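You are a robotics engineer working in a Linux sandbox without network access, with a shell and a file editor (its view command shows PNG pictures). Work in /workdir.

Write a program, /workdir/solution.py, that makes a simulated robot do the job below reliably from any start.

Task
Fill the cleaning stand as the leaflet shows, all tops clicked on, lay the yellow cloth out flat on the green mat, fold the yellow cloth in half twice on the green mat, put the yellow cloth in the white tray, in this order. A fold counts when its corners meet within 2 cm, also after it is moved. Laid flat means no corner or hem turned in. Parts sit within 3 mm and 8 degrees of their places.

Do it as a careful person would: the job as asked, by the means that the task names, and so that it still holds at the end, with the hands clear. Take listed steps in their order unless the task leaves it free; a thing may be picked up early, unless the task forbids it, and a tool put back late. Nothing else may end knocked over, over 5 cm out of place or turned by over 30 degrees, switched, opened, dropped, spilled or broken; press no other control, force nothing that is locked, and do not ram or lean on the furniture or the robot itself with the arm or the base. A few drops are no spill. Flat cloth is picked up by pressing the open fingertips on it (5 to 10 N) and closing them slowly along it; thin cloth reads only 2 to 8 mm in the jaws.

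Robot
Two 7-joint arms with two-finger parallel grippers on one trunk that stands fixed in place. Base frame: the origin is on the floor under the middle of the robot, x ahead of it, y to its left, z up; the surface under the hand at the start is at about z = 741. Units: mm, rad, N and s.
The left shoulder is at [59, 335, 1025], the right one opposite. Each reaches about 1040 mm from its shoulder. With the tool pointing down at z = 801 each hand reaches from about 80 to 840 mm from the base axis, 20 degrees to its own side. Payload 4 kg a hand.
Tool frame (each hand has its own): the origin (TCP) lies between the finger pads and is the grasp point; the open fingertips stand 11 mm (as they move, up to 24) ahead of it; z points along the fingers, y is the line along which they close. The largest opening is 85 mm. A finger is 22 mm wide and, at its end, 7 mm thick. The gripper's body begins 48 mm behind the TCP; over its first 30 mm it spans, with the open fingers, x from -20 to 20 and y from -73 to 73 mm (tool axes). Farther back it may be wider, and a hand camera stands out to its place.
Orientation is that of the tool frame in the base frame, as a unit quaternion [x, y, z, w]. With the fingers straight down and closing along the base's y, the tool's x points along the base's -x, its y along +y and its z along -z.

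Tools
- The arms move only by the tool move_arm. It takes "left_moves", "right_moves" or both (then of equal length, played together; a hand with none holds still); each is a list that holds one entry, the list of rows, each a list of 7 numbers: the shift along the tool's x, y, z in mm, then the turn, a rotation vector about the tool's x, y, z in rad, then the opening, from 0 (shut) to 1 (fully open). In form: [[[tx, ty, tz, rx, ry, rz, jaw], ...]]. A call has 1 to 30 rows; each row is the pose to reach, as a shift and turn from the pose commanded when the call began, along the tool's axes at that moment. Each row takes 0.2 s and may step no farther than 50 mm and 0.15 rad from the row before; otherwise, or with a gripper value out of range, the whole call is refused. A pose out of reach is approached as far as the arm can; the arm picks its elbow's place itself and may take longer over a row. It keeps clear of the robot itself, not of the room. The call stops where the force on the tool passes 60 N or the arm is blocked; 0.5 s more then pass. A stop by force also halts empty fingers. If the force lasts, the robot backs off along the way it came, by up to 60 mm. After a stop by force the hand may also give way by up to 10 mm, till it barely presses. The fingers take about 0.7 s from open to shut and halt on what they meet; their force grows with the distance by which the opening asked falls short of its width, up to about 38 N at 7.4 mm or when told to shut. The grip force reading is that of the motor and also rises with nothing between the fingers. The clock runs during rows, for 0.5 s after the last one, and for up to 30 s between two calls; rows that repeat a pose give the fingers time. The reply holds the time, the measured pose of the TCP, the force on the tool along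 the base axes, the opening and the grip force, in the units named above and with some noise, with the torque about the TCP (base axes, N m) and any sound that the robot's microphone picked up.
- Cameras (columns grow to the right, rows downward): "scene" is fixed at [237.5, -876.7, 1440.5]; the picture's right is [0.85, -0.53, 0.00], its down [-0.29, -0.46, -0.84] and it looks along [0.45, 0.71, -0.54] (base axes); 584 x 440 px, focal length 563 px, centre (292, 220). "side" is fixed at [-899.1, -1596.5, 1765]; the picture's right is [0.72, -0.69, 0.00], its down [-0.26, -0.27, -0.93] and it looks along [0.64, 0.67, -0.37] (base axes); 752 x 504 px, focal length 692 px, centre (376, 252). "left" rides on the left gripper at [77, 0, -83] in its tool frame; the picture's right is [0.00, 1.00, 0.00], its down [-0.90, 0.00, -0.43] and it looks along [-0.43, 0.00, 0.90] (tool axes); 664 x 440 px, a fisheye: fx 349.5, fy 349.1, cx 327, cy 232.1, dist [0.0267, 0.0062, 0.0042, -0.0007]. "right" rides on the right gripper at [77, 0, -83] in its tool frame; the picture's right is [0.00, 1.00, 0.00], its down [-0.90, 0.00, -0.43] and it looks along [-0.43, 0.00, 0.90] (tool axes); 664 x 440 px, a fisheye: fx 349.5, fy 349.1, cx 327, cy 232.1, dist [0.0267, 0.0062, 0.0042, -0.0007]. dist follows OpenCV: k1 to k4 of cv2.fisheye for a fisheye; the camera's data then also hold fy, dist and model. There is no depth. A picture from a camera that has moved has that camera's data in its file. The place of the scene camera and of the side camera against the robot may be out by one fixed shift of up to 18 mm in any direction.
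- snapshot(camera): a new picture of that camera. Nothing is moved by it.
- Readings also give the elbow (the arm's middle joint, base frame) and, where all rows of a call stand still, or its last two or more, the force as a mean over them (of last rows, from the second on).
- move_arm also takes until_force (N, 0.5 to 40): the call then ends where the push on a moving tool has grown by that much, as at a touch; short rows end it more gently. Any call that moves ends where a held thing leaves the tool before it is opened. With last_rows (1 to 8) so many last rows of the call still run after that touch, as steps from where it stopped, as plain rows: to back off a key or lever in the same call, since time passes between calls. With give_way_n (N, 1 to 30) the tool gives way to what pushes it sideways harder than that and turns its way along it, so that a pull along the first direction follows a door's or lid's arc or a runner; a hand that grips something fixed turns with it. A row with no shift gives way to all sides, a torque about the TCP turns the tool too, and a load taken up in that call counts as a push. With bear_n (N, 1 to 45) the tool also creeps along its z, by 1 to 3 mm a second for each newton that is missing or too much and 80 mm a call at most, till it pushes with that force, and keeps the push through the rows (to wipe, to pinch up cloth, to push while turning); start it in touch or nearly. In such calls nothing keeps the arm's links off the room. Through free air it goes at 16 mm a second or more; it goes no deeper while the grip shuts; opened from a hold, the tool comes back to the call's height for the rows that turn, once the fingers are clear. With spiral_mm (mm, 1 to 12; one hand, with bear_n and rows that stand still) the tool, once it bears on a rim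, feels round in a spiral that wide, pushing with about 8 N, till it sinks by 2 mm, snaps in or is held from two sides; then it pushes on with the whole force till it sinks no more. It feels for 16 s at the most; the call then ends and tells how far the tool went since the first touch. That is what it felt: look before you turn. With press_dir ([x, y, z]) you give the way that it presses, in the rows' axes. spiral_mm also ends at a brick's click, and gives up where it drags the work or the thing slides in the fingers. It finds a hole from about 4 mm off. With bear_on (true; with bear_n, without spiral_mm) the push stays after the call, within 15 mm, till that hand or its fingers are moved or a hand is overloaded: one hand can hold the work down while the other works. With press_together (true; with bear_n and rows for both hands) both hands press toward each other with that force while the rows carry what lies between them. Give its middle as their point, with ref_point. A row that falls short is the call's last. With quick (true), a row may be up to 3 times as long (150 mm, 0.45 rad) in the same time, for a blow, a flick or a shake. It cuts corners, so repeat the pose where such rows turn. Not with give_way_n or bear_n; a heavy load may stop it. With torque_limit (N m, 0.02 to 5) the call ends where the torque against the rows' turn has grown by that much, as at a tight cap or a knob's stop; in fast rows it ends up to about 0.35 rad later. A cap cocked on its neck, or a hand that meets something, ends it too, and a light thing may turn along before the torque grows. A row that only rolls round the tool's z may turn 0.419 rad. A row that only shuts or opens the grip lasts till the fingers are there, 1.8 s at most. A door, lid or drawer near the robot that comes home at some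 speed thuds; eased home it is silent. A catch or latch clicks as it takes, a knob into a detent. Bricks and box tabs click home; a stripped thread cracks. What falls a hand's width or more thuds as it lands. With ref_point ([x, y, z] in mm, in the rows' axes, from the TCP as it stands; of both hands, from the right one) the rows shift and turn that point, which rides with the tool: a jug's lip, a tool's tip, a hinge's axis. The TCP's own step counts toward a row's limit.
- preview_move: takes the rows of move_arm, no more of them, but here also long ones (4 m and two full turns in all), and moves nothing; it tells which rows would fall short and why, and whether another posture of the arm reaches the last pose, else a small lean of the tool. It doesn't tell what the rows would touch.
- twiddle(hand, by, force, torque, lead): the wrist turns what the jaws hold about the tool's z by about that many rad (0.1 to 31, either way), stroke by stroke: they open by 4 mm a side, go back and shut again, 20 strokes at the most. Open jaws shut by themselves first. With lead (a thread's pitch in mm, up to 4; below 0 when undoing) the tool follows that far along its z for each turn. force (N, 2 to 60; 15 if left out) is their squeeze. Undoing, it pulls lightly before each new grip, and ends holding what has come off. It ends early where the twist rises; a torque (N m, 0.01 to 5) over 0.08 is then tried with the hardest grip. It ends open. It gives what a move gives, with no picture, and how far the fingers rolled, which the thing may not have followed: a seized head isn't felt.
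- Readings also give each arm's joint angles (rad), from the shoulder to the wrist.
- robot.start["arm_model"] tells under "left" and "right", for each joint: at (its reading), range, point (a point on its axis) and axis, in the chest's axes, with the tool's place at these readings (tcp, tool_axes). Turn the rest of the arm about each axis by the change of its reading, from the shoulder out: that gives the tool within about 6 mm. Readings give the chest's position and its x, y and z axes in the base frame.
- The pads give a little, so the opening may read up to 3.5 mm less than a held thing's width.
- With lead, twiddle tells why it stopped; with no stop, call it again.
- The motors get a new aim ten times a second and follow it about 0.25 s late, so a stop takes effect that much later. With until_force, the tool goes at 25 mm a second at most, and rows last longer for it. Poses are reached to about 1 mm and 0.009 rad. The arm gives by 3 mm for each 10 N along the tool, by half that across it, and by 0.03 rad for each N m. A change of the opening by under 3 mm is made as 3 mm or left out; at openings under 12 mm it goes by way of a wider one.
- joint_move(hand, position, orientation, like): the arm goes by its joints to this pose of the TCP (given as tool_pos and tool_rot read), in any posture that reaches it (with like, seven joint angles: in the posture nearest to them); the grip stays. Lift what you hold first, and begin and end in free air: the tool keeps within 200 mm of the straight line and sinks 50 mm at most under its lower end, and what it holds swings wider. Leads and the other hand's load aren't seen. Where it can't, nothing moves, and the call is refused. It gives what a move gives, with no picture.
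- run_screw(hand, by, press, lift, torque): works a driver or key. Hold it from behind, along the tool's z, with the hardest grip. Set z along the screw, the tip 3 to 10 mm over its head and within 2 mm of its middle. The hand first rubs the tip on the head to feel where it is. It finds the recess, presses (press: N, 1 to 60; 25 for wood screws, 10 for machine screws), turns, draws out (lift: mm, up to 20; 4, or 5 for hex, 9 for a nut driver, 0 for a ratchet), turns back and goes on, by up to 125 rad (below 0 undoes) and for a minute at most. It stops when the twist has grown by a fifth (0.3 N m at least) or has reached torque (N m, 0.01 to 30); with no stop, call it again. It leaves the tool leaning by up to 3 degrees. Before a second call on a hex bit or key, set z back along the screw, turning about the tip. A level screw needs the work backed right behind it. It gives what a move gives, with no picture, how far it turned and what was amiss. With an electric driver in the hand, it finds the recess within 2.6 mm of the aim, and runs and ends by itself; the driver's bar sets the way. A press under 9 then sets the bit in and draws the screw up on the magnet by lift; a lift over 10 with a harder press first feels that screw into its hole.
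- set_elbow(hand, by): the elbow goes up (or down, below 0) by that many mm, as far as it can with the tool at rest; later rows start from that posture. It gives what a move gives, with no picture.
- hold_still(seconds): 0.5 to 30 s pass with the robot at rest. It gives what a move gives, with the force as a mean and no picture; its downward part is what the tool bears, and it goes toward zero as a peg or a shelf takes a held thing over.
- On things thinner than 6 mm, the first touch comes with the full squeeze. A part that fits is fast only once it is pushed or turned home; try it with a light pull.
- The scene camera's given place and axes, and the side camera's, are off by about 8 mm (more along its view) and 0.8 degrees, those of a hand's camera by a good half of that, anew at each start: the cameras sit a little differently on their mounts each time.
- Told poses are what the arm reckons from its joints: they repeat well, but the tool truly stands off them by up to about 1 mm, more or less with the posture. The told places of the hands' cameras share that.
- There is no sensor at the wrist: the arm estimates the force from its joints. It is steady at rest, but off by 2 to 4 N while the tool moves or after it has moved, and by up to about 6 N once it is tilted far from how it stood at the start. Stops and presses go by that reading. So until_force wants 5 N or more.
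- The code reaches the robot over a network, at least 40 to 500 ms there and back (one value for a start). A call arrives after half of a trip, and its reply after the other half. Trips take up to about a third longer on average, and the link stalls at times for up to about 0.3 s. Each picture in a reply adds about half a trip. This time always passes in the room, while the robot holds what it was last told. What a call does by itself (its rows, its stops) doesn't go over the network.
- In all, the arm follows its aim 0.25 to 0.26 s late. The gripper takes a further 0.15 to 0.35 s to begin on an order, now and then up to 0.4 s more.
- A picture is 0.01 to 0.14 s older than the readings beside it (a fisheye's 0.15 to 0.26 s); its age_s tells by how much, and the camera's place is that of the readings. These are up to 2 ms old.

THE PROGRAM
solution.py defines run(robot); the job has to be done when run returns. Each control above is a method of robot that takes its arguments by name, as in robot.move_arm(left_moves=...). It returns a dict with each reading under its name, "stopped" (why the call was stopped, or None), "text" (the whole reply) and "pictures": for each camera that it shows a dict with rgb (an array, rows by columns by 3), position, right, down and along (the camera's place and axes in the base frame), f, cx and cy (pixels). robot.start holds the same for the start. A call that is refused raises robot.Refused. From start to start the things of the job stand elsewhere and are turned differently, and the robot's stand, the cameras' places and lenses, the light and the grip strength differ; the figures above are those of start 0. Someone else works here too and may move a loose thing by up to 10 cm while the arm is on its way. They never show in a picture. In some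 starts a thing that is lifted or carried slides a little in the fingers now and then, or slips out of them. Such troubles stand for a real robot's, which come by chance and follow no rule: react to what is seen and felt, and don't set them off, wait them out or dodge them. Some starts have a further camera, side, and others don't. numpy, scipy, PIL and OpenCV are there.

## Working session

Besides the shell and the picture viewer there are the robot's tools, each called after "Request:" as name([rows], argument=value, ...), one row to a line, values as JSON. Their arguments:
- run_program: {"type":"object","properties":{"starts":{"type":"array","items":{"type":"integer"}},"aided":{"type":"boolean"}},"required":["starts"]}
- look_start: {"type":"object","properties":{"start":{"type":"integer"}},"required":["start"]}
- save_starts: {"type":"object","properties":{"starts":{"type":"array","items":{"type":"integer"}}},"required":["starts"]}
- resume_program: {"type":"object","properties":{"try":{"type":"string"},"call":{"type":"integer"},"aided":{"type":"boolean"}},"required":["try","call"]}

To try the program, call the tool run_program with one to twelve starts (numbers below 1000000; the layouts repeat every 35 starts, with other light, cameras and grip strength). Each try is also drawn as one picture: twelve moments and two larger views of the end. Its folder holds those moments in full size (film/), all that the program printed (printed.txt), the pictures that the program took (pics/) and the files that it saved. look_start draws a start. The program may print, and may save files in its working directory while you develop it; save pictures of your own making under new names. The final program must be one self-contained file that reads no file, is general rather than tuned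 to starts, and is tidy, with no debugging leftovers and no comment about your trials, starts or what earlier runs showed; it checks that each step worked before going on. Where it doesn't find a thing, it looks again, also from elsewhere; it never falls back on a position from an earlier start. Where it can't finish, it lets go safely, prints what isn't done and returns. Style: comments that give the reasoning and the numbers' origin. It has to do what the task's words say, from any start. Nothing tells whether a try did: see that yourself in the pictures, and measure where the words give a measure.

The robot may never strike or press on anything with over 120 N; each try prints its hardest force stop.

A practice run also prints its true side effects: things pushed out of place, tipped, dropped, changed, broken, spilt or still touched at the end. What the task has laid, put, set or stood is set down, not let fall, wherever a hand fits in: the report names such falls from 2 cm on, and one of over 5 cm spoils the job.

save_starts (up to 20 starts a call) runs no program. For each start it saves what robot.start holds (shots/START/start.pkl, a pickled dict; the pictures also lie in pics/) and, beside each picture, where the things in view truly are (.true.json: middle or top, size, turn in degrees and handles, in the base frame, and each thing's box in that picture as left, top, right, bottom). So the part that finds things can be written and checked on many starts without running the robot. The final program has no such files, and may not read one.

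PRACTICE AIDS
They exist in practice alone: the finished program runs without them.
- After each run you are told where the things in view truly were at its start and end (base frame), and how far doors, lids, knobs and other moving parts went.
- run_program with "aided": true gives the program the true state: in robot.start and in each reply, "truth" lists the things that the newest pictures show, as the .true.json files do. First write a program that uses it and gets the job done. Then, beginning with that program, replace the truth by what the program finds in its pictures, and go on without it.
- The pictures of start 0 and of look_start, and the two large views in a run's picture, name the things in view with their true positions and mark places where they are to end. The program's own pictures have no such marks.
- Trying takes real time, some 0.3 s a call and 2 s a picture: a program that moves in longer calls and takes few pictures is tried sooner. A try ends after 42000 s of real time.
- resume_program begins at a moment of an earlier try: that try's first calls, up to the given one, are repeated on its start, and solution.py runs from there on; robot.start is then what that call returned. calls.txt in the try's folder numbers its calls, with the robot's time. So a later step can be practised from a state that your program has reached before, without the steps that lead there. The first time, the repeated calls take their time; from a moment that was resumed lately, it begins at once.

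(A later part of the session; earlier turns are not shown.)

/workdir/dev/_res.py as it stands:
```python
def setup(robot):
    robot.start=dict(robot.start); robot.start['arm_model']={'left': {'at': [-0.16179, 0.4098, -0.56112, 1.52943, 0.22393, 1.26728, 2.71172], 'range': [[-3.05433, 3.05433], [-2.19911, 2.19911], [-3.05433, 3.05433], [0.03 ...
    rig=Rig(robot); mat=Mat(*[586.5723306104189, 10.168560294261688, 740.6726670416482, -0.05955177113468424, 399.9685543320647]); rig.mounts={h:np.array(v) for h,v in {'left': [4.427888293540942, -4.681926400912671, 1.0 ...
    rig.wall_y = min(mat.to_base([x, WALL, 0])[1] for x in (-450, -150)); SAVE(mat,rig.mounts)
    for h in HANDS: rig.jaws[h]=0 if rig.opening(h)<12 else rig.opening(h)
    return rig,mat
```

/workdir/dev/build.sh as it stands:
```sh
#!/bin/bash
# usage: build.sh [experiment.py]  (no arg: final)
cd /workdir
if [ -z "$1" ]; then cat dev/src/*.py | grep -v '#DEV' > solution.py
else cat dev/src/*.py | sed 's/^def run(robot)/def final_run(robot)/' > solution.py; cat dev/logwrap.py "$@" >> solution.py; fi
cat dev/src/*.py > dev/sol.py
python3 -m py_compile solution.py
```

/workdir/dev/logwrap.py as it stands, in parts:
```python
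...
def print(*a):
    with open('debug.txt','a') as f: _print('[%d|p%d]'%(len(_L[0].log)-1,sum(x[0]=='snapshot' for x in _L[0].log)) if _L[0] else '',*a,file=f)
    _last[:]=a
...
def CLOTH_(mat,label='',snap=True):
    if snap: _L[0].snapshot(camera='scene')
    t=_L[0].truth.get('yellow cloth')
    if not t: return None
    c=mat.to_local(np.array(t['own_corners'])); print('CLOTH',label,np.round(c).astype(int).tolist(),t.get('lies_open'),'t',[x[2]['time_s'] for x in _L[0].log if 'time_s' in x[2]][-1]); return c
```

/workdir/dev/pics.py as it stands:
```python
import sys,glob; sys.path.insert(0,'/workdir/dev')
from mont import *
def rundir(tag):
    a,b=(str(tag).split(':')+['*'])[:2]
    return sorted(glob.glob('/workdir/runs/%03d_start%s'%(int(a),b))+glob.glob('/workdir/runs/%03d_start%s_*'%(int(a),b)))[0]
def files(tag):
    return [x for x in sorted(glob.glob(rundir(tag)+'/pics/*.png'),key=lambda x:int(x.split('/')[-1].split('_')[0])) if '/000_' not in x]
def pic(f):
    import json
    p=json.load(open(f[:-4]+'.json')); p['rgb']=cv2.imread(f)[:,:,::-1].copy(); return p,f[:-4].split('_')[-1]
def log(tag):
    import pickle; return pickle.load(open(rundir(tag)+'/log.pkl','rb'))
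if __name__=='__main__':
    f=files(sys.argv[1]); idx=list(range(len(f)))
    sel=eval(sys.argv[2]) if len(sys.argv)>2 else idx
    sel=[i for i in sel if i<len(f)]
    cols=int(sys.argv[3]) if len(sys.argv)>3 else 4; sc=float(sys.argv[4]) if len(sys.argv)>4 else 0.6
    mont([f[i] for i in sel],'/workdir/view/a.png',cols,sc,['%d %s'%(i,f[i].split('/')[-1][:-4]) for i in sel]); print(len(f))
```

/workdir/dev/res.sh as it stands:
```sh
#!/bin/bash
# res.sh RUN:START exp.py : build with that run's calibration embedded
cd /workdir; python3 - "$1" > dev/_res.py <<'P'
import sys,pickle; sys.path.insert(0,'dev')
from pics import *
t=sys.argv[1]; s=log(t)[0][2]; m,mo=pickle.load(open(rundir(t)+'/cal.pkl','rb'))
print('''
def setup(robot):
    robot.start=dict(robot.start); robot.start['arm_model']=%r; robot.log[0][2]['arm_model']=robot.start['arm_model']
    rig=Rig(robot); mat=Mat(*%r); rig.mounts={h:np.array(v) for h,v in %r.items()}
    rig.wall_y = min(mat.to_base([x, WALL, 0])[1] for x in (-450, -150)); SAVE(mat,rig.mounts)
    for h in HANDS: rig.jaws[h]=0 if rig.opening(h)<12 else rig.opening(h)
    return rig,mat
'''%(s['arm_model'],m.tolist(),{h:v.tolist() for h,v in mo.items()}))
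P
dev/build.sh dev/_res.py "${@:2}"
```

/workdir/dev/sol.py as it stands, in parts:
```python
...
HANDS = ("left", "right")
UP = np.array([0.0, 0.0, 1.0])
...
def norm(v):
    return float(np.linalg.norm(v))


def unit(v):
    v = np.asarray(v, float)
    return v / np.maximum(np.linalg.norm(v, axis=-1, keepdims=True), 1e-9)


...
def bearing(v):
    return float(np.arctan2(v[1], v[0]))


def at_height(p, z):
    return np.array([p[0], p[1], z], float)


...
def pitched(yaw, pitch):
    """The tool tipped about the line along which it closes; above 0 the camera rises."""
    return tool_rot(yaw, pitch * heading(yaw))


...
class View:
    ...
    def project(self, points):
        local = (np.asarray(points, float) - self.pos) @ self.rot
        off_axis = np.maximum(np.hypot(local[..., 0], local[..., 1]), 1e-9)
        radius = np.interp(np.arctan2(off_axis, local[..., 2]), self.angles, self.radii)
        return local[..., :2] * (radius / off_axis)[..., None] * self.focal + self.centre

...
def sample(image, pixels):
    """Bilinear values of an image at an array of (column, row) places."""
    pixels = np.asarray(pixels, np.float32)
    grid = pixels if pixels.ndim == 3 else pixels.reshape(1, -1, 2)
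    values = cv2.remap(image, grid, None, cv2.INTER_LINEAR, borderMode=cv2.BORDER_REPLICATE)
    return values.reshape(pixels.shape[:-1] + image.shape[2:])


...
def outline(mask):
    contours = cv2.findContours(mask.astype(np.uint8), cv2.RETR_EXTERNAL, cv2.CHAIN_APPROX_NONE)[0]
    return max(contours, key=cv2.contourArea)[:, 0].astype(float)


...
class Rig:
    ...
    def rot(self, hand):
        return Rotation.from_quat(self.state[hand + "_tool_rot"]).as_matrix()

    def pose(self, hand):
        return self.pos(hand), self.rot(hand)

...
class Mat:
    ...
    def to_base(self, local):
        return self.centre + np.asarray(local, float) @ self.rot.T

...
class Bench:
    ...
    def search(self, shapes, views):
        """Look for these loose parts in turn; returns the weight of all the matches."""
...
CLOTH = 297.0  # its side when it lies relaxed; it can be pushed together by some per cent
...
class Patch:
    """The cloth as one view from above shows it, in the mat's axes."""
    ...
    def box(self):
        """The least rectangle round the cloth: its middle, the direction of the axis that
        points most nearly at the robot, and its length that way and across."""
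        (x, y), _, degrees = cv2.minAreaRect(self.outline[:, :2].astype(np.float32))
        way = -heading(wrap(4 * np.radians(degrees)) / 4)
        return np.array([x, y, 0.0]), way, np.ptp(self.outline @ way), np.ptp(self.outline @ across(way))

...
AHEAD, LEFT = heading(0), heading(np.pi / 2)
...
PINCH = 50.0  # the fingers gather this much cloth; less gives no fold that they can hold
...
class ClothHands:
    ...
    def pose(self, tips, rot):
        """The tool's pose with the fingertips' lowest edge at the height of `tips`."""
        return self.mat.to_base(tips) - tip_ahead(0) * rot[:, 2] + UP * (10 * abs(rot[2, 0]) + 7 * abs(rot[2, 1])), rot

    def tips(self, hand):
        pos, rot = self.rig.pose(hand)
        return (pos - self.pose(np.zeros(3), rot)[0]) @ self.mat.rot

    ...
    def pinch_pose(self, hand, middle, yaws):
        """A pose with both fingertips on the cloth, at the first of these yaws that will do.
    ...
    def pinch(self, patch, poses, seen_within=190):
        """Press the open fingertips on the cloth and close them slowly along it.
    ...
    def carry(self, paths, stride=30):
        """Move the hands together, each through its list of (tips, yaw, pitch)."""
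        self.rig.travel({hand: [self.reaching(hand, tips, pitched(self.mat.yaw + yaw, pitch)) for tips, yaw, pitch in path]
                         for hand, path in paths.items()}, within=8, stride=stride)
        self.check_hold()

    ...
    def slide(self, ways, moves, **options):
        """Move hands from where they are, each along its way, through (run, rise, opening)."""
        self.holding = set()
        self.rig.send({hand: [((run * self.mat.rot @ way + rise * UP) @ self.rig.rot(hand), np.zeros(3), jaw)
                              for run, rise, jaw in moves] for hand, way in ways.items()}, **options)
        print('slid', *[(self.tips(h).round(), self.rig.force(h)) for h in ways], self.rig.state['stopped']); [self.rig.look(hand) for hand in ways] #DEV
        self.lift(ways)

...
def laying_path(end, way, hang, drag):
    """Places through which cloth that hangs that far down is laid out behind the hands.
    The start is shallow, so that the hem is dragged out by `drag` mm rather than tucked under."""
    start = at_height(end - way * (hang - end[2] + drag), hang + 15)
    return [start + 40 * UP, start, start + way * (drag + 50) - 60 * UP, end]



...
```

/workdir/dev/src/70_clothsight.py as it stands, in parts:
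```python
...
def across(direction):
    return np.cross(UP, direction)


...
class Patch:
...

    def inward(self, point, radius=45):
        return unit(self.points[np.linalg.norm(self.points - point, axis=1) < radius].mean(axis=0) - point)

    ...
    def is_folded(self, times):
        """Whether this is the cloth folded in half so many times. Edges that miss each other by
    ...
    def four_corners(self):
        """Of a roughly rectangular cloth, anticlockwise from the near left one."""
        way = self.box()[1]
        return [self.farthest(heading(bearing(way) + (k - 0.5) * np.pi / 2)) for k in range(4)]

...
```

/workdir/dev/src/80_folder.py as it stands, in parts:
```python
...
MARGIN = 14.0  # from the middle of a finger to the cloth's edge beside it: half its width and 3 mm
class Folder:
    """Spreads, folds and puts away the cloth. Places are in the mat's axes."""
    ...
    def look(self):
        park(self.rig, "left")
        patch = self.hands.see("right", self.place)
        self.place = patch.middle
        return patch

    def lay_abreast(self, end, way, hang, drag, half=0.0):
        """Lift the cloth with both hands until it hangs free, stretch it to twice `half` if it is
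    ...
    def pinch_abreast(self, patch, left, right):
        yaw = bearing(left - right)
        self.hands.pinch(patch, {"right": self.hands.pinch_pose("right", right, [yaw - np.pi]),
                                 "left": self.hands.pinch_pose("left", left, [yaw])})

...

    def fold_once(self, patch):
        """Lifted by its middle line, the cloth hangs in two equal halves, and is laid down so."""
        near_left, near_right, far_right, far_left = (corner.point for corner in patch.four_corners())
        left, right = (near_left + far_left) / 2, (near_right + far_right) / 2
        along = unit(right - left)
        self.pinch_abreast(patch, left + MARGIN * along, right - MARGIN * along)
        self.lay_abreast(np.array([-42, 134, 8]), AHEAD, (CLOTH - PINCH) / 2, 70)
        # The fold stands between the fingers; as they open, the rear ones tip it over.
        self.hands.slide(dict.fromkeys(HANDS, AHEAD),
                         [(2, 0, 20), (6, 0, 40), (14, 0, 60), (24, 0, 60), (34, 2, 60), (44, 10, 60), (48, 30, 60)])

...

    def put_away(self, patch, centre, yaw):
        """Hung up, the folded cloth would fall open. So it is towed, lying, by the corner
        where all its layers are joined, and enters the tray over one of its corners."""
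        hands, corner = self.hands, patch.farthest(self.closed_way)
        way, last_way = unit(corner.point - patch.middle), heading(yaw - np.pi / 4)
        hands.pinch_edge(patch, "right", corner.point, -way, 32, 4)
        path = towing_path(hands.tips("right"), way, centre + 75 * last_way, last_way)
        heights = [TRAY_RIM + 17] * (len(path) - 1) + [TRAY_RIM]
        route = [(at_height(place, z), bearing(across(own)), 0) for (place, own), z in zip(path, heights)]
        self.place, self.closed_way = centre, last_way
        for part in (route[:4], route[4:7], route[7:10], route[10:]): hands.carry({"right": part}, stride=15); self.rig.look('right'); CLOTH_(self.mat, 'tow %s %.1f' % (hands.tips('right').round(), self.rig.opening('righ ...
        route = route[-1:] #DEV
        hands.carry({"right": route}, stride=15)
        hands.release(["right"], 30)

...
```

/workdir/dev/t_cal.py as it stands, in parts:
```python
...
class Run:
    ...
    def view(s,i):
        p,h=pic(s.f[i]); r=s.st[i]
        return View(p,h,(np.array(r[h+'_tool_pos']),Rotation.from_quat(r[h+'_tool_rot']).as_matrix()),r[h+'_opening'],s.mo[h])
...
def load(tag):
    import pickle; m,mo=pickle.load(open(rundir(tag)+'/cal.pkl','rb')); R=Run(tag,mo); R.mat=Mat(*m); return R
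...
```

View /workdir/view/a.png

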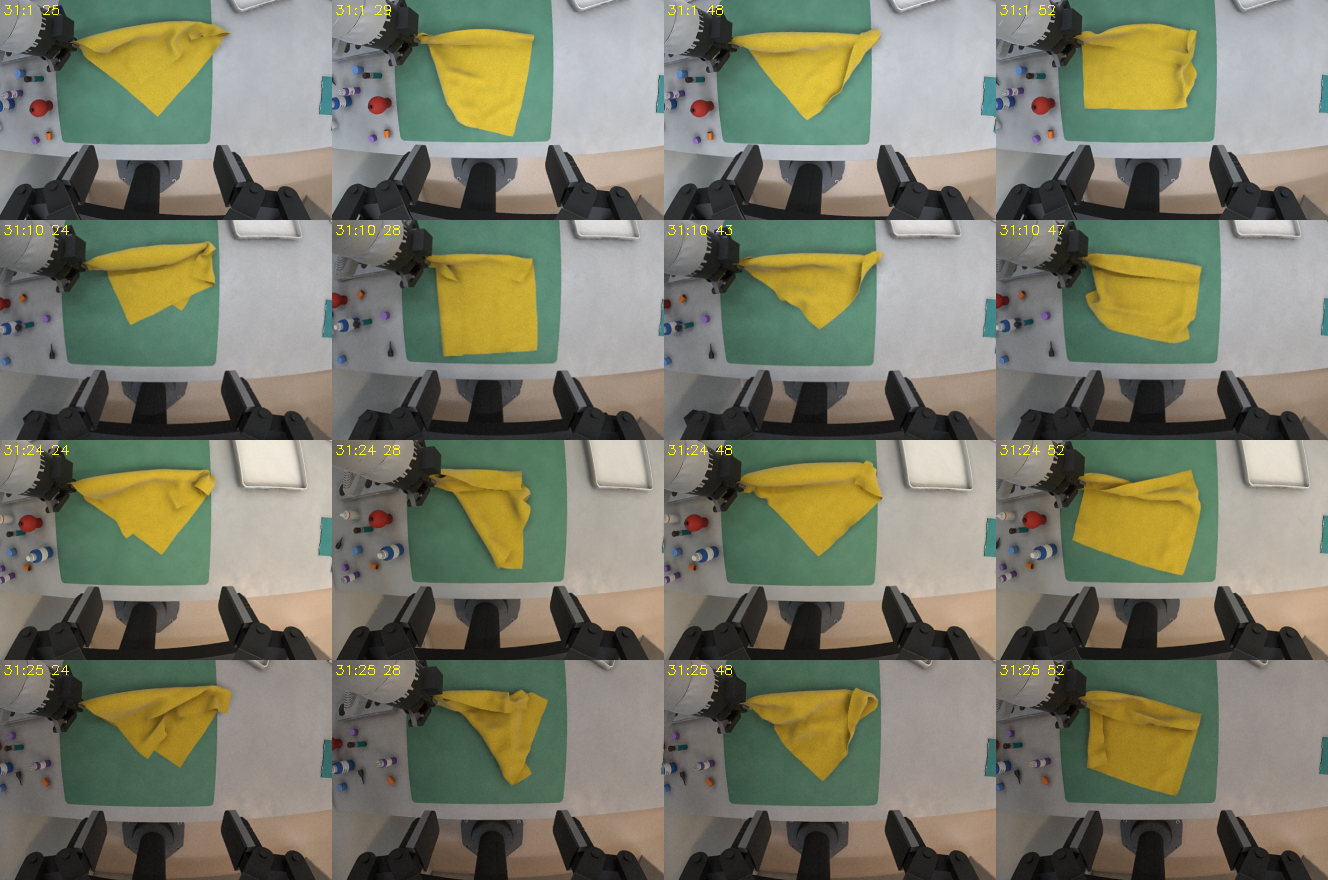

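```bash
cd /workdir; cat dev/d.sh; dev/d.sh 31 10 '' 220 | sed -n 1,75p
```

```text
#!/bin/bash
for d in /workdir/runs/$(printf %03d $1)_start${2:-*}; do echo "## ${d##*_start}"; grep -v "^ \|true mat\|Traceback\|\] mat " $d/debug.txt | grep "${3:-.}" | sed 's/array//g; s/np.float64//g; s/  */ /g; s/\.\([],]\)/\1/g' | cut -c1-${4:-170}; done
## 10
[54|p14] ===== 0 None 119.5
[59|p15] patch True 0.23 box [154. 183] [168. 174. 117. 97] [5.5 0.6 3.3 2.1]
[59|p15] CLOTH [[-15, -334, -1], [13, -427, -1], [-135, -461, -1], [-92, -319, -1]] 0.25 t 130.4
[63|p16] still 0.0 0
[65|p16] shut right [-108.44 -357.66 12.97] 2.0
[79|p22] lowest {-1.6: (39.0)} 180.0 [ -23.18 -122.35 206. ]
[79|p22] CLOTH hanging [[-57, -161, 211], [-4, -139, 175], [-112, -124, 321], [-36, -96, 427]] 0.13 t 180.7
[81|p22] shut left [ -22.84 -141.07 191.6 ] 2.0
[85|p23] widen 0 139.44942415518497 139.44942415518497
[85|p23] abreast 138.18724528137201 [-0.8 -0.9 -0.3] [-0.2 0.6 -0.1]
[86|p24] CLOTH hang [[-271, 14, 110], [-242, 135, 279], [-242, -107, 139], [-256, -114, 269]] 0.16 t 212.5
[92|p25] patch True 0.43 box [180. 328] [227. 108. 331. 199] [0.6 0.8 2.2 2.5]
[92|p25] CLOTH [[-94, 14, 1], [48, 134, 34], [-60, -108, 1], [23, -127, 5]] 0.4 t 227.7
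[92|p25] next [-92.64 12.82 0. ] 0.5621921067488427 169.26303726526862 0.9708343316267471
[96|p26] still 0.23270440251572327 159
[98|p26] felt right [-67.72 -11.11 -0.67] pitch 0.00
[99|p26] pinched ('right', 2.0, (2.2))
[104|p27] widen 126.5 84.58871426091237 113.18939721627586
[104|p27] abreast 113.18939721627586 [-1.2 -0.1 -0.9] [0.2 0. 0.8]
[105|p28] CLOTH hang [[-241, -111, 308], [-239, 120, 298], [-253, 91, 60], [-250, -149, 71]] 0.13 t 259.9
[111|p29] patch True 0.64 box [256. 264] [236. 221. 261. 257] [0.6 0.5 0.9 1.7]
[111|p29] CLOTH [[0, -100, 3], [42, 133, 33], [-176, 40, 3], [-161, -142, 4]] 0.63 t 274.4
[111|p29] next [-177.77 90.06 0. ] 0.5500956135169913 222.85785855559368 0.9949887952951442
[121|p29] TROUBLE a hand stays 37 mm short of its aim
[129|p29] ===== 1 None 312.3
[134|p30] patch True 0.67 box [273. 267] [236. 222. 266. 265] [0.5 0.5 0.9 2.2]
[134|p30] CLOTH [[0, -100, 3], [46, 139, 1], [-176, 40, 3], [-161, -142, 4]] 0.67 t 320.4
[138|p31] still 0.0 0
[140|p31] shut right [-155.72 69.38 12.7 ] 0.0
[147|p33] still 0.0 0
[149|p33] shut right [ 60.17 107.06 12.17] 2.0
[168|p41] lowest {-1.6: (63.0), -0.9: (54.0), -0.2: (27.0)} 144.0 [ -84.01 -118.3 168. ]
[168|p41] CLOTH hanging [[-76, -106, 269], [-46, -82, 478], [3, -116, 209], [-101, -113, 140]] 0.13 t 391.1
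[170|p41] shut left [ -84.32 -135.92 154.19] 2.0
[174|p42] widen 0 156.24984343791456 156.24984343791456
[174|p42] abreast 155.7154614965204 [ 1.5 -2.1 -0.2] [ 0.7 0. -1.6]
[175|p43] CLOTH hang [[-307, -65, 137], [-220, -233, 264], [-196, 4, 131], [-248, 143, 305]] 0.22 t 416.6
[181|p44] patch True 0.40 box [186. 369] [278. 273. 396. 0] [2.5 0.6 5.3 2.5]
[181|p44] CLOTH [[-104, -64, 9], [78, -212, 7], [3, -2, 1], [40, 143, 61]] 0.37 t 431.1
[181|p44] next [-103.94 -63.69 0. ] 0.5832096559286518 230.74022269966508 0.9963385317103624
[185|p45] still 0.5652173913043478 138
[187|p45] felt right [-71.93 -76.06 -0.17] pitch 0.00
[188|p45] pinched ('right', 2.0, (2.4))
[192|p46] widen 126.5 112.71287155105645 124.74329459443648
[192|p46] abreast 124.74329459443648 [ 0.4 -4.5 1. ] [-0.9 4.6 -1.5]
[193|p47] CLOTH hang [[-254, -151, 288], [-233, -130, 79], [-175, 53, 140], [-254, 131, 324]] 0.11 t 461.4
[199|p48] patch True 0.54 box [193. 306] [269. 181. 304. 109] [2.4 1.7 0.3 2.7]
[199|p48] CLOTH [[40, -134, 4], [-135, -124, 1], [-25, 95, 1], [31, 138, 56]] 0.52 t 476.6
[199|p48] next [-135.11 -121.47 0. ] 1.6537114671315694 296.9306634627959 0.6762185533969602
[203|p49] still 0.7225433526011561 173
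[205|p49] felt right [-107.09 -102. -0.39] pitch 0.00
[206|p49] pinched ('right', 2.3, (2.4))
[209|p50] widen 126.5 133.03871129002633 133.03871129002633
[209|p50] abreast 133.15194609598714 [-0.9 -1.3 1.1] [0.2 1.2 0.2]
[210|p51] CLOTH hang [[-179, -127, 235], [-248, -171, 296], [-228, 9, 146], [-252, 138, 321]] 0.22 t 502.0
[216|p52] patch True 0.33 box [161. 344] [312. 60. 348. 0] [2.5 3.4 2.7 2.5]
[216|p52] CLOTH [[76, -136, 3], [44, -166, 12], [-46, -14, 1], [33, 139, 55]] 0.31 t 516.4
[216|p52] next [-78.93 -7.35 0. ] 1.319423485595787 171.3946888450593 0.9788531891753053
[220|p53] still 1.1239669421487604 121
[222|p53] felt right [-16.29 -32.06 -0.37] pitch 0.00
[223|p53] pinched ('right', 2.0, (2.7))
[227|p54] widen 126.5 79.62703844562154 126.12579428480211
[227|p54] abreast 126.12579428480211 [ 0.3 -3.7 -0.1] [-1.6 4.5 0. ]
[228|p55] CLOTH hang [[-187, -51, 217], [-241, -150, 132], [-225, -113, 228], [-251, 136, 324]] 0.18 t 545.5
[234|p56] patch True 0.25 box [124. 327] [335. 145. 297. 0] [3. 2.5 0.3 3. ]
[234|p56] CLOTH [[20, -49, 2], [-82, -145, 12], [8, -92, 14], [35, 138, 59]] 0.25 t 560.1
[236|p56] ===== 2 None 564.2
[241|p57] patch True 0.27 box [132. 306] [321. 146. 278. 55] [2. 2.9 0.3 0.9]
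[241|p57] CLOTH [[20, -49, 2], [-82, -145, 12], [8, -92, 14], [26, 136, 3]] 0.27 t 574.1
[245|p58] still 0.0 0
[247|p58] shut right [ 39.11 107.44 12.41] 2.0
[261|p64] lowest {-1.6: (39.0)} 158.0 [ -36.15 -136.83 188. ]
[261|p64] CLOTH hanging [[-67, -132, 255], [-22, -138, 150], [-43, -135, 258], [-39, -97, 480]] 0.14 t 623.5
[263|p64] shut left [ -35.17 -155.31 174.22] 7.9
```

```bash
cd /workdir; cat > dev/top.py <<'E'
from t_cal import *
# top.py COLS SIZE RUN:START,i,j  -> rectified top views centred on the cloth
cols,S=int(sys.argv[1]),int(sys.argv[2]); T=[]
for a in sys.argv[3:]:
    tag,*ix=a.split(','); R=load(tag)
    for i in ix:
        V=R.view(int(i))
        try: c=Patch(V,R.mat).middle
        except Trouble: c=np.zeros(3)
        u,v=np.meshgrid(np.linspace(200,-200,S),np.linspace(200,-200,S))
        g=c+np.dstack([v,u,0*u+1.5])
        im=np.ascontiguousarray(sample(V.rgb,V.project(R.mat.to_base(g)))[...,::-1]).astype(np.uint8)
        cv2.putText(im,'%s %s'%(tag,i),(3,14),0,0.45,(0,0,255),1); T.append(im)
while len(T)%cols: T.append(0*T[0])
cv2.imwrite('/workdir/view/a.png',np.vstack([np.hstack(T[k:k+cols]) for k in range(0,len(T),cols)]))
E
cd dev; python3 top.py 5 270 31:1,118,126,133,141,150 31:10,71,79,87,101,109 31:11,131,139,147 31:5,58,66 31:25,71,79,87,115,123
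```

```text
(no output)
```

View /workdir/view/a.png

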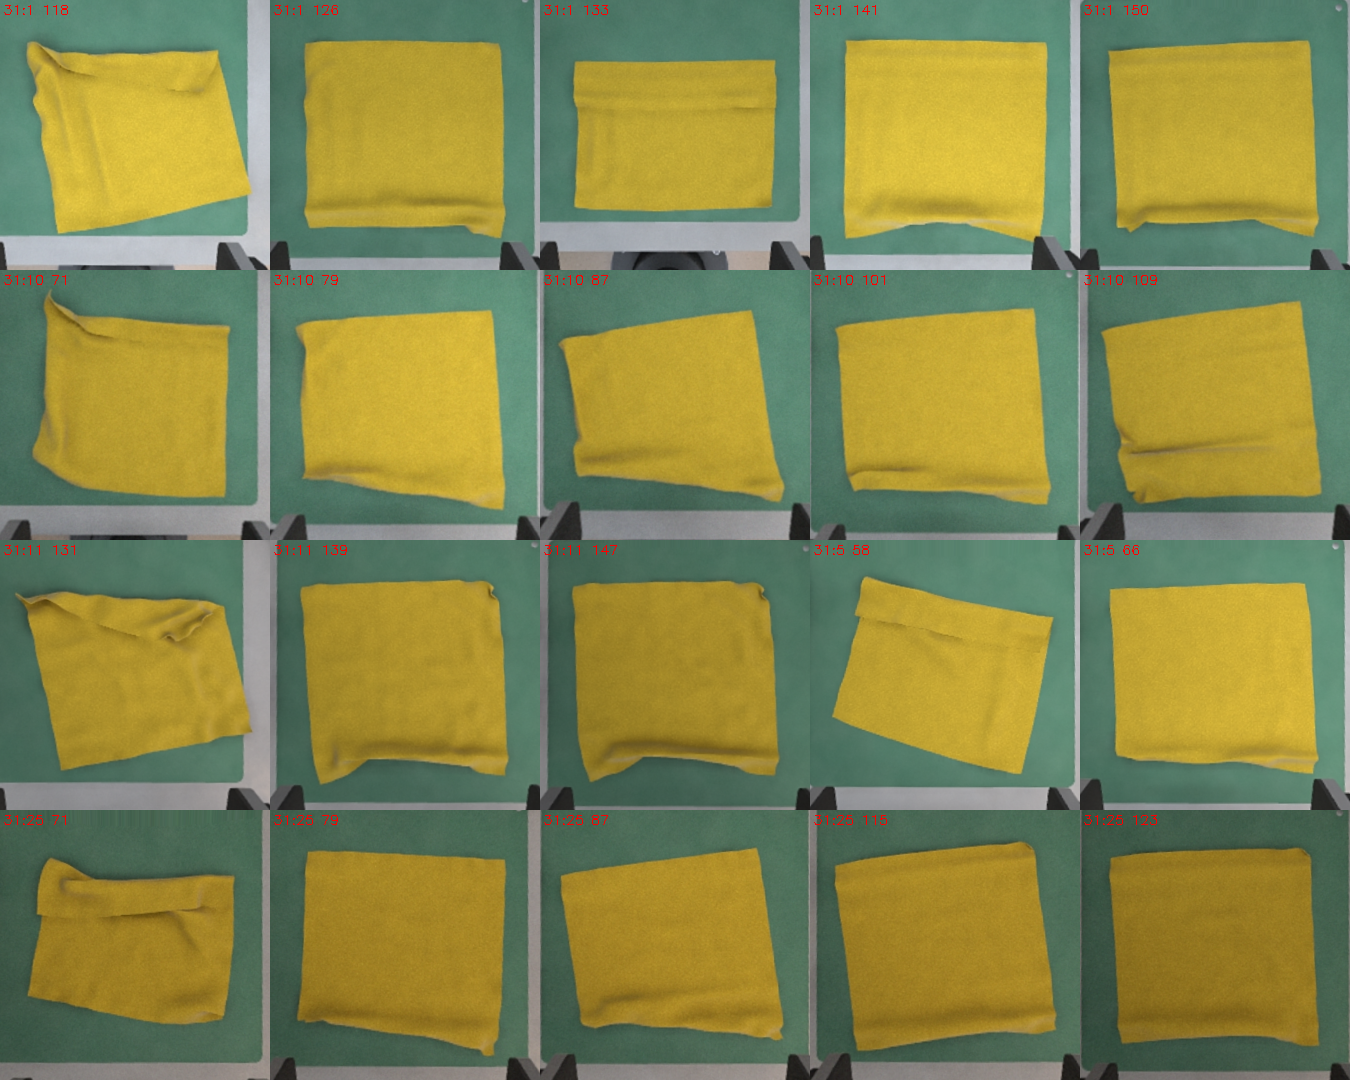

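```bash
cd /workdir; cat > dev/top.py <<'E'
from t_cal import *
import re,ast
# top.py COLS SIZE RUN:START,i,j  -> rectified top views centred on the cloth, true corners (red), next touch points (blue)
cols,S=int(sys.argv[1]),int(sys.argv[2]); T=[]
for a in sys.argv[3:]:
    tag,*ix=a.split(','); R=load(tag); L=open(rundir(tag)+'/debug.txt').read().split('\n'); off=0 if 'mat [' not in ''.join(L[:3]).replace('true mat','') else 1
    for i in ix:
        V=R.view(int(i))
        try: P=Patch(V,R.mat); c=P.box()[0]; ar=P.area/297**2
        except Trouble: c=np.zeros(3); ar=0
        u,v=np.meshgrid(np.linspace(210,-210,S),np.linspace(210,-210,S))
        g=c+np.dstack([v,u,0*u+1.5])
        im=np.ascontiguousarray(sample(V.rgb,V.project(R.mat.to_base(g)))[...,::-1]).astype(np.float32)
        im=np.clip(im+2.5*(im-cv2.GaussianBlur(im,(0,0),4))*(np.abs(im-cv2.GaussianBlur(im,(0,0),4)).max(axis=2,keepdims=True)<25),0,255).astype(np.uint8)
        px=lambda p:(int((210-(p[1]-c[1]))*S/420),int((210-(p[0]-c[0]))*S/420))
        k=[n for n,l in enumerate(L) if '|p%d] CLOTH  ['%(int(i)+off) in l]; txt=''
        if k:
            for n,p in enumerate(ast.literal_eval(re.search(r'\[\[.*\]\]',L[k[0]]).group())): cv2.circle(im,px(p),3,(0,0,255),-1); cv2.putText(im,str(n),px(p),0,0.4,(0,0,200),1)
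            for l in L[k[0]+1:]:
                if ' patch ' in l: txt+=' ->'+l.split()[3]; break
                if m:=re.search(r'felt \w+ \[(.*?)\]',l): cv2.circle(im,px([float(x) for x in m[1].split()]),3,(255,0,0),-1)
                if 'pinched' in l: txt+=' '+'/'.join(re.findall(r"(?:right|left)'?,? ([\d.]+)",l))
        cv2.putText(im,'%s %s %.2f'%(tag,i,ar),(3,14),0,0.45,(0,0,255),1); cv2.putText(im,txt,(3,S-6),0,0.45,(0,0,255),1); T.append(im)
while len(T)%cols: T.append(0*T[0])
cv2.imwrite('/workdir/view/a.png',np.vstack([np.hstack(T[k:k+cols]) for k in range(0,len(T),cols)]))
E
cd dev; python3 top.py 6 250 31:1,25,48,65,90,113 31:2,26 31:3,25 31:5,26,53 31:10,24,43,66 31:11,25,126 31:17,24,137,161 31:21,26 31:24,24,48 31:25,24,48,66
```

```text
(no output)
```

View /workdir/view/a.png

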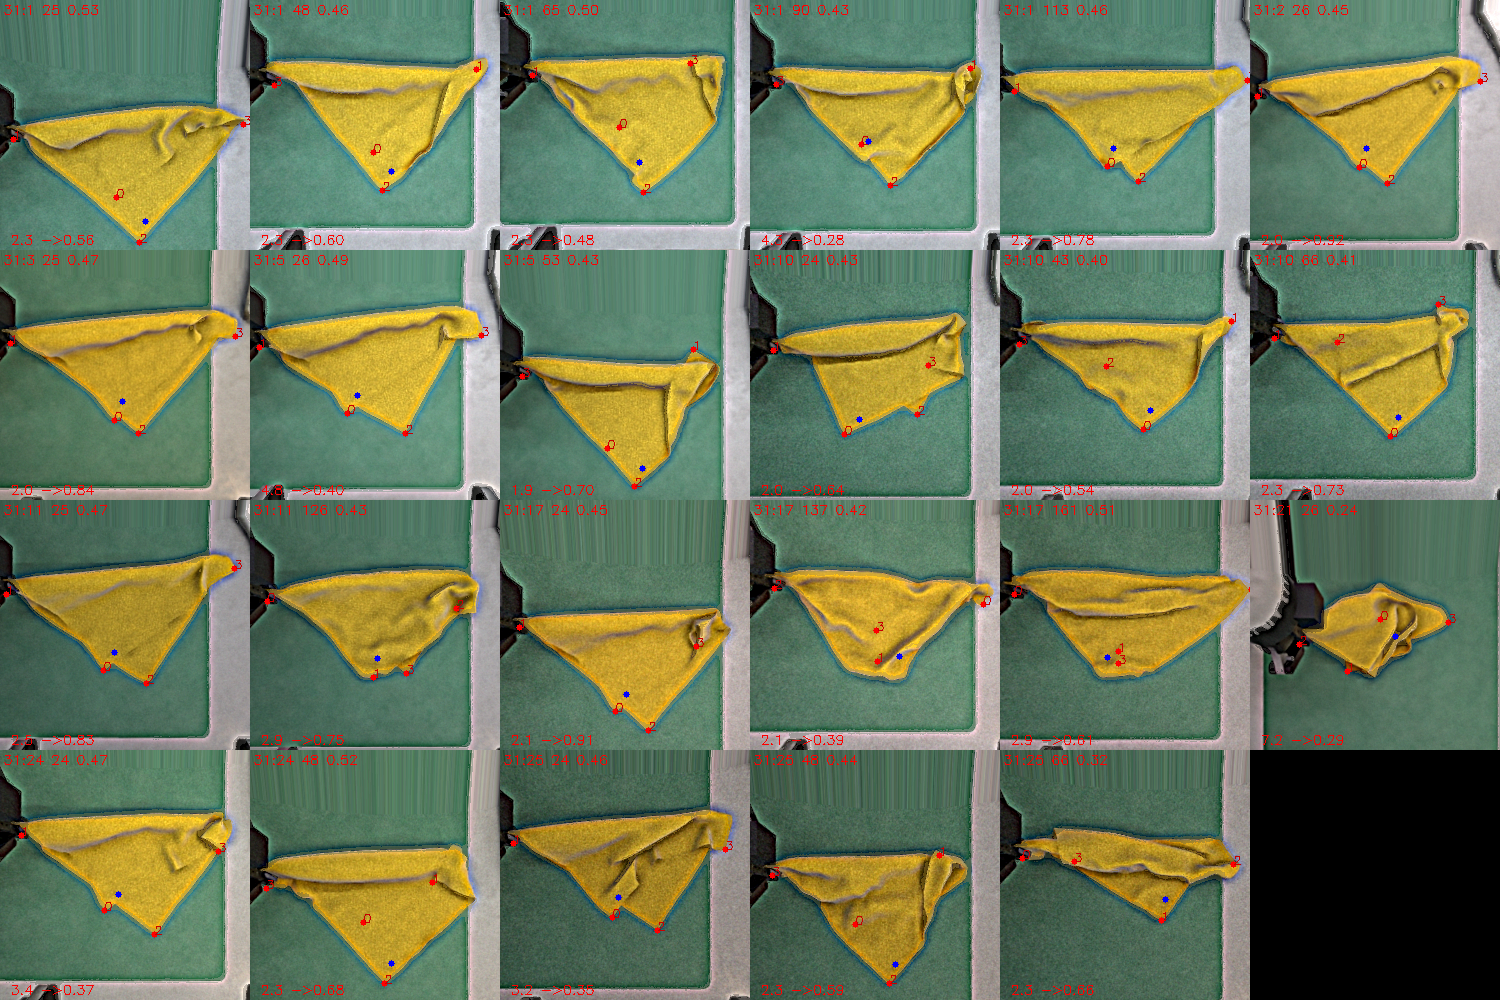

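```bash
cd /workdir/dev; python3 top.py 6 250 31:1,29,52,69,94,117 31:2,30 31:3,29 31:5,30,57 31:10,28,47,70 31:11,29,130 31:17,28,141,165 31:21,34 31:24,28,52 31:25,28,52,70
```

```text
(no output)
```

View /workdir/view/a.png

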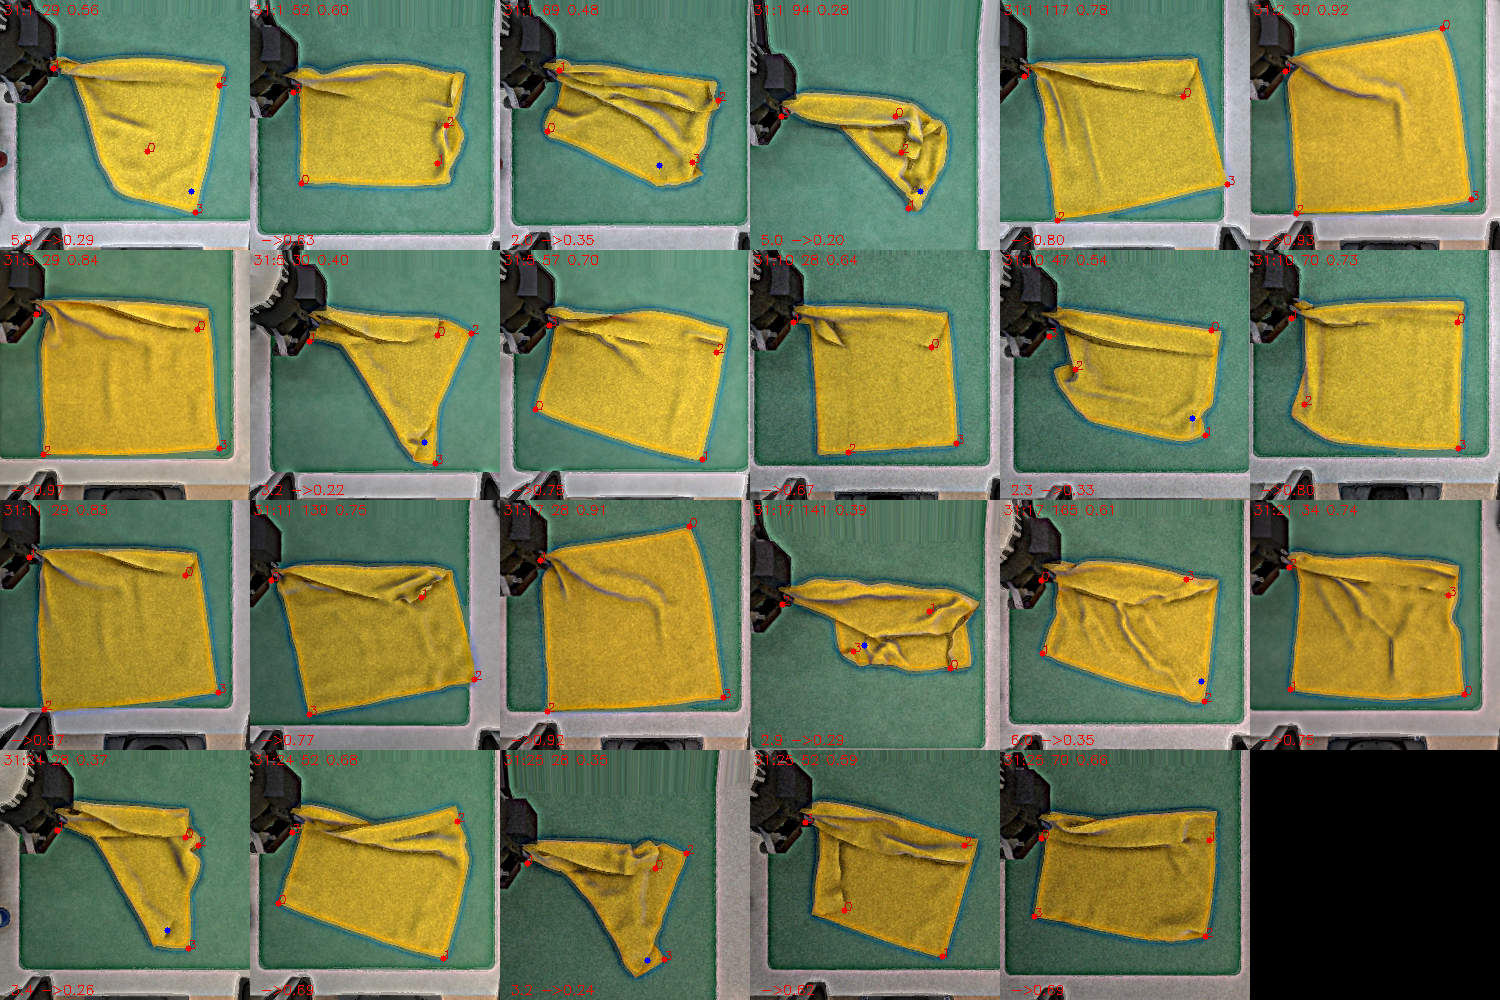

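```bash
cd /workdir
for s in 2 3 21 24 5; do echo "## $s"; awk '/DEPTH/{f=1} f' runs/031_start$s/debug.txt | grep -v "^ \|Traceback" | sed 's/array//g; s/np.float64//g; s/  */ /g' | cut -c1-150 | grep -v "still\|tray\|felt" | head -$( [ $s -le 3 ] && echo 24 || echo 8 ); done; cd dev; python3 top.py 6 250 31:2,47,52,61 31:3,46,51,60
```

```text
## 2
[176|p48] DEPTH 50
[185|p49] edge pinched left 6.7 [-100.67 -109.61 1.95]
[186|p50] CLOTH [[-162, -141, 2], [-165, 149, 1], [-175, 143, 3], [-157, -149, 1]] 0.47 t 474.2
[189|p51] CLOTH arc [[-166, 79, 18], [-165, 149, 1], [-175, 143, 4], [-169, 89, 24]] 0.25 t 482.1
[190|p51] slid (([-100., 158., 24.]), ([ 2.7, -3.6, 2.6])) None
[201|p52] ===== 4 2 505.9
[206|p53] patch True 0.26 box [154. 155.] [156. 156. 145. 148.] [0.4 0.7 0.5 0.4]
[206|p53] CLOTH [[-174, 130, 12], [-165, 149, 1], [-175, 143, 4], [-171, 153, 10]] 0.25 t 522.5
[206|p53] folded? 2 [5.5 6.5] 0.9568504281779281 40 0.7320527381669888
[212|p55] overhang 511.34790098107294
[219|p56] edge pinched right 4.9 [-43.38 22.5 2.47]
[220|p57] CLOTH [[-172, 126, 12], [-164, 143, 1], [-173, 138, 4], [-169, 147, 11]] 0.24 t 553.4
[222|p58] CLOTH tow [ -48. -208. 33.] 4.9 [[-118, -62, 11], [-103, -51, 1], [-114, -51, 4], [-105, -45, 11]] 0.24 t 558.2
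[224|p59] CLOTH tow [ 23. -345. 41.] 4.9 [[-91, -234, 9], [-80, -219, -1], [-90, -222, 2], [-85, -213, 8]] 0.23 t 561.9
[226|p60] CLOTH tow [ 209. -324. 40.] 4.9 [[65, -408, 4], [55, -395, -1], [56, -406, 1], [47, -398, 2]] 0.23 t 566.1
[228|p61] CLOTH tow [ 296. -347. 23.] 4.9 [[133, -375, 18], [128, -369, 10], [130, -372, 17], [125, -363, 21]] 0.24 t 568.8
[231|p61] ===== 5 2 574.3
[236|p62] patch True 0.25 box [157. 150.] [146. 145. 149. 147.] [0.5 0.7 0.6 0.5]
[236|p62] CLOTH [[135, -374, 14], [128, -368, 3], [129, -371, 13], [124, -362, 15]] 0.25 t 582.6
[236|p62] folded? 2 [1.76 8.39] 0.9331827814939534 0 0.7292846003555865
[245|p64] overhang 9.394706995154507
[245|p64] TROUBLE the cloth is out of reach
[253|p64] ===== 6 2 617.4
[258|p65] patch True 0.25 box [157. 151.] [145. 144. 149. 147.] [0.4 0.8 0.6 0.4]
## 3
[174|p47] DEPTH 30
[183|p48] edge pinched left 8.0 [ -99.55 -125.73 2.78]
[184|p49] CLOTH [[-147, -148, 2], [-170, 144, 2], [-176, 144, 4], [-153, -149, 24]] 0.48 t 447.3
[187|p50] CLOTH arc [[-148, 113, 43], [-170, 144, 2], [-176, 144, 4], [-147, 110, 53]] 0.24 t 455.3
[188|p50] slid (([-102., 178., 25.]), ([ 0.9, -0.5, -1.2])) None
[199|p51] ===== 4 2 477.7
[204|p52] patch True 0.27 box [153. 162.] [164. 153. 148. 142.] [0.5 0.9 0.4 0.4]
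[204|p52] CLOTH [[-167, 150, 12], [-170, 144, 2], [-176, 144, 3], [-170, 168, 2]] 0.27 t 493.6
[204|p52] folded? 2 [ 4.53 13.57] 0.9482889197171762 0 0.9436404309646304
[210|p54] overhang 381.35941167034684
[217|p55] edge pinched right 4.3 [-46.15 30.24 2.59]
[218|p56] CLOTH [[-167, 147, 13], [-170, 142, 2], [-176, 142, 3], [-171, 164, 2]] 0.26 t 522.8
[221|p57] CLOTH tow [ 22. -139. 41.] 4.3 [[-69, -3, 13], [-73, -6, 2], [-78, -6, 3], [-68, 14, 2]] 0.25 t 527.8
[223|p58] CLOTH tow [ 76. -255. 40.] 4.3 [[-14, -120, 13], [-18, -122, 2], [-23, -121, 3], [-13, -103, 2]] 0.25 t 530.7
[225|p59] CLOTH tow [ 162. -363. 40.] 4.3 [[44, -244, 9], [43, -246, 0], [38, -247, 1], [47, -228, 0]] 0.25 t 533.8
[227|p60] CLOTH tow [ 212. -438. 22.] 4.3 [[102, -308, 14], [91, -313, 4], [90, -312, 6], [102, -292, 4]] 0.26 t 536.2
[230|p60] ===== 5 2 541.5
[235|p61] patch True 0.26 box [154. 161.] [161. 148. 145. 142.] [1.1 0.7 0.4 0.4]
[235|p61] CLOTH [[102, -309, 14], [91, -313, 4], [90, -313, 6], [102, -293, 4]] 0.27 t 547.2
[235|p61] folded? 2 [ 5.29 12.47] 0.9404193372321124 0 1.147323917697191
[241|p63] overhang -14.801985367509928
[241|p63] DONE 5
## 21
[195|p52] DEPTH 50
[204|p53] edge pinched left 3.2 [ -98.09 -103.43 1.95]
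[205|p54] CLOTH [[-152, -143, 2], [-175, 147, 4], [-171, 153, 1], [-155, -142, 1]] 0.46 t 497.9
[208|p55] CLOTH arc [[-164, 76, 32], [-175, 147, 5], [-171, 153, 1], [-148, 60, 15]] 0.25 t 505.4
[209|p55] slid (([-102., 161., 23.]), ([-1.9, -1.3, 1. ])) None
[210|p56] TROUBLE the left elbow would come too near the wall
<run_path>.Trouble: the left elbow would come too near the wall

## 24
[285|p70] DEPTH 50
[294|p71] edge pinched left 3.4 [ -98.25 -103.99 1.62]
[295|p72] CLOTH [[-170, 146, 2], [-145, -137, 1], [-127, -125, 1], [-168, 147, 1]] 0.46 t 785.0
[298|p73] CLOTH arc [[-169, 149, 3], [-163, 98, 38], [-141, 92, 24], [-168, 148, 1]] 0.24 t 794.0
[299|p73] slid (([-97., 162., 24.]), ([-1.4, -0.8, 1.6])) None
[300|p74] TROUBLE the left elbow would come too near the wall
<run_path>.Trouble: the left elbow would come too near the wall

## 5
[343|p91] DEPTH 40
[352|p92] edge pinched left 3.2 [ -99.39 -115.83 2.72]
[353|p93] CLOTH [[-169, 145, 2], [-133, -140, 5], [-148, -152, 15], [-174, 137, 5]] 0.46 t 909.4
[356|p94] CLOTH arc [[-169, 145, 2], [-80, 52, 11], [-159, 92, 39], [-174, 137, 5]] 0.24 t 917.5
[357|p94] slid (([-101., 169., 24.]), ([-1.8, -3.9, 1.5])) None
[358|p95] TROUBLE the left elbow would come too near the wall
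<run_path>.Trouble: the left elbow would come too near the wall
```

View /workdir/view/a.png

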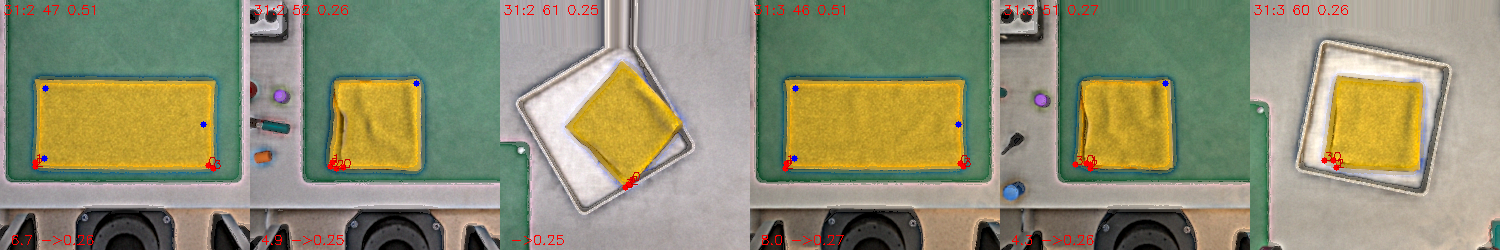

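```bash
cd /workdir
cp -r dev/src dev/src_r31
python3 - <<'E'
import re
p='/workdir/dev/src/80_folder.py'; s=open(p).read()
a=s.index('    def fold_once'); b=s.index('    def put_away')
s=s[:a]+'''    def tip_over(self, way):
        """Let go of a fold. It stands between the fingers; as they open, the rear ones tip it over."""
        self.hands.slide(dict.fromkeys(HANDS, way),
                         [(2, 0, 20), (6, 0, 40), (14, 0, 60), (24, 0, 60), (34, 2, 60), (44, 10, 60), (48, 30, 60)])

    def fold_once(self, patch):
        """Lifted by its middle line, the cloth hangs in two halves, and is laid down so. The line
        is taken a little nearer, so that the lower half ends a ledge of some 8 mm longer."""
        near_left, near_right, far_right, far_left = (corner.point for corner in patch.four_corners())
        left, right = (near_left + far_left) / 2, (near_right + far_right) / 2
        along = unit(right - left)
        nearer = -6.5 * across(along)
        self.pinch_abreast(patch, left + MARGIN * along + nearer, right - MARGIN * along + nearer)
        self.lay_abreast(np.array([max(630 - self.mat.centre[0], -50), 134, 8]), AHEAD, (CLOTH - PINCH) / 2, 70)
        self.tip_over(AHEAD)

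    def fold_again(self, patch):
        """The same across the strip, one hand behind the other. On the fold a pinch takes both layers.
        On the open side it does so only if it moves the lower one, so there the fingers are tipped
        and press on the ledge with their corners."""
        hands, tip = self.hands, 0.5
        near_left, near_right, far_right, far_left = (corner.point for corner in patch.four_corners())
        near, far = patch.rim_near((near_left + near_right) / 2), patch.rim_near((far_left + far_right) / 2)
        along = across(unit(near_right + far_right - near_left - far_left))
        yaw, way = bearing(along), -across(along)
        hands.pinch(patch, {"right": hands.pose(near + 14 * along, pitched(self.mat.yaw + yaw, tip)),
                            "left": hands.pinch_pose("left", far - MARGIN * along, [yaw])})
        CLOTH_(self.mat, 'pinched') #DEV
        grips = {hand: (at_height(hands.tips(hand), 0), np.arcsin(self.rig.rot(hand)[2, 0])) for hand in HANDS}
        shifts = [60 * UP, *laying_path(np.array([0, -40 - self.mat.centre[1] / 2 - far[1], 9]), way, (CLOTH - PINCH) / 2, 60)]
        for part in (shifts[:1], shifts[1:2]): hands.carry({hand: [(grip + shift, yaw, pitch) for shift in part] for hand, (grip, pitch) in grips.items()}, 25); self.rig.look('right'); CLOTH_(self.mat, 'hang') #DEV
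        shifts = shifts[2:] #DEV
        hands.carry({hand: [(grip + shift, yaw, pitch) for shift in shifts] for hand, (grip, pitch) in grips.items()}, 25)
        self.place, self.closed_way = at_height(patch.middle + shifts[-1] - 60 * way, 0), unit(along + way)
        self.tip_over(way)

'''+s[b:]
open(p,'w').write(s)
p='/workdir/dev/src/70_clothsight.py'; s=open(p).read()
s=s.replace('''    def inward(self, point''','''    def rim_near(self, point):
        """The outline's nearest point, evened out over some 30 mm."""
        return self.outline[np.argsort(np.linalg.norm(self.outline - point, axis=1))[:30]].mean(axis=0)

    def inward(self, point''')
open(p,'w').write(s)
E
cat > dev/e13.py <<'E'

def main(robot):
    rig,mat=setup(robot); F=Folder(rig,mat); F.place=np.array([-40.,0,0])
    try:
        F.fold_once(F.look()); p=F.look(); print('RESUME HERE'); F.fold_again(p); p=F.look(); p.is_folded(2)
    except Trouble as t:
        print('TROUBLE',t); CLOTH_(mat)
E
dev/res.sh 22:0 dev/e13.py
```

```text
(no output)
```

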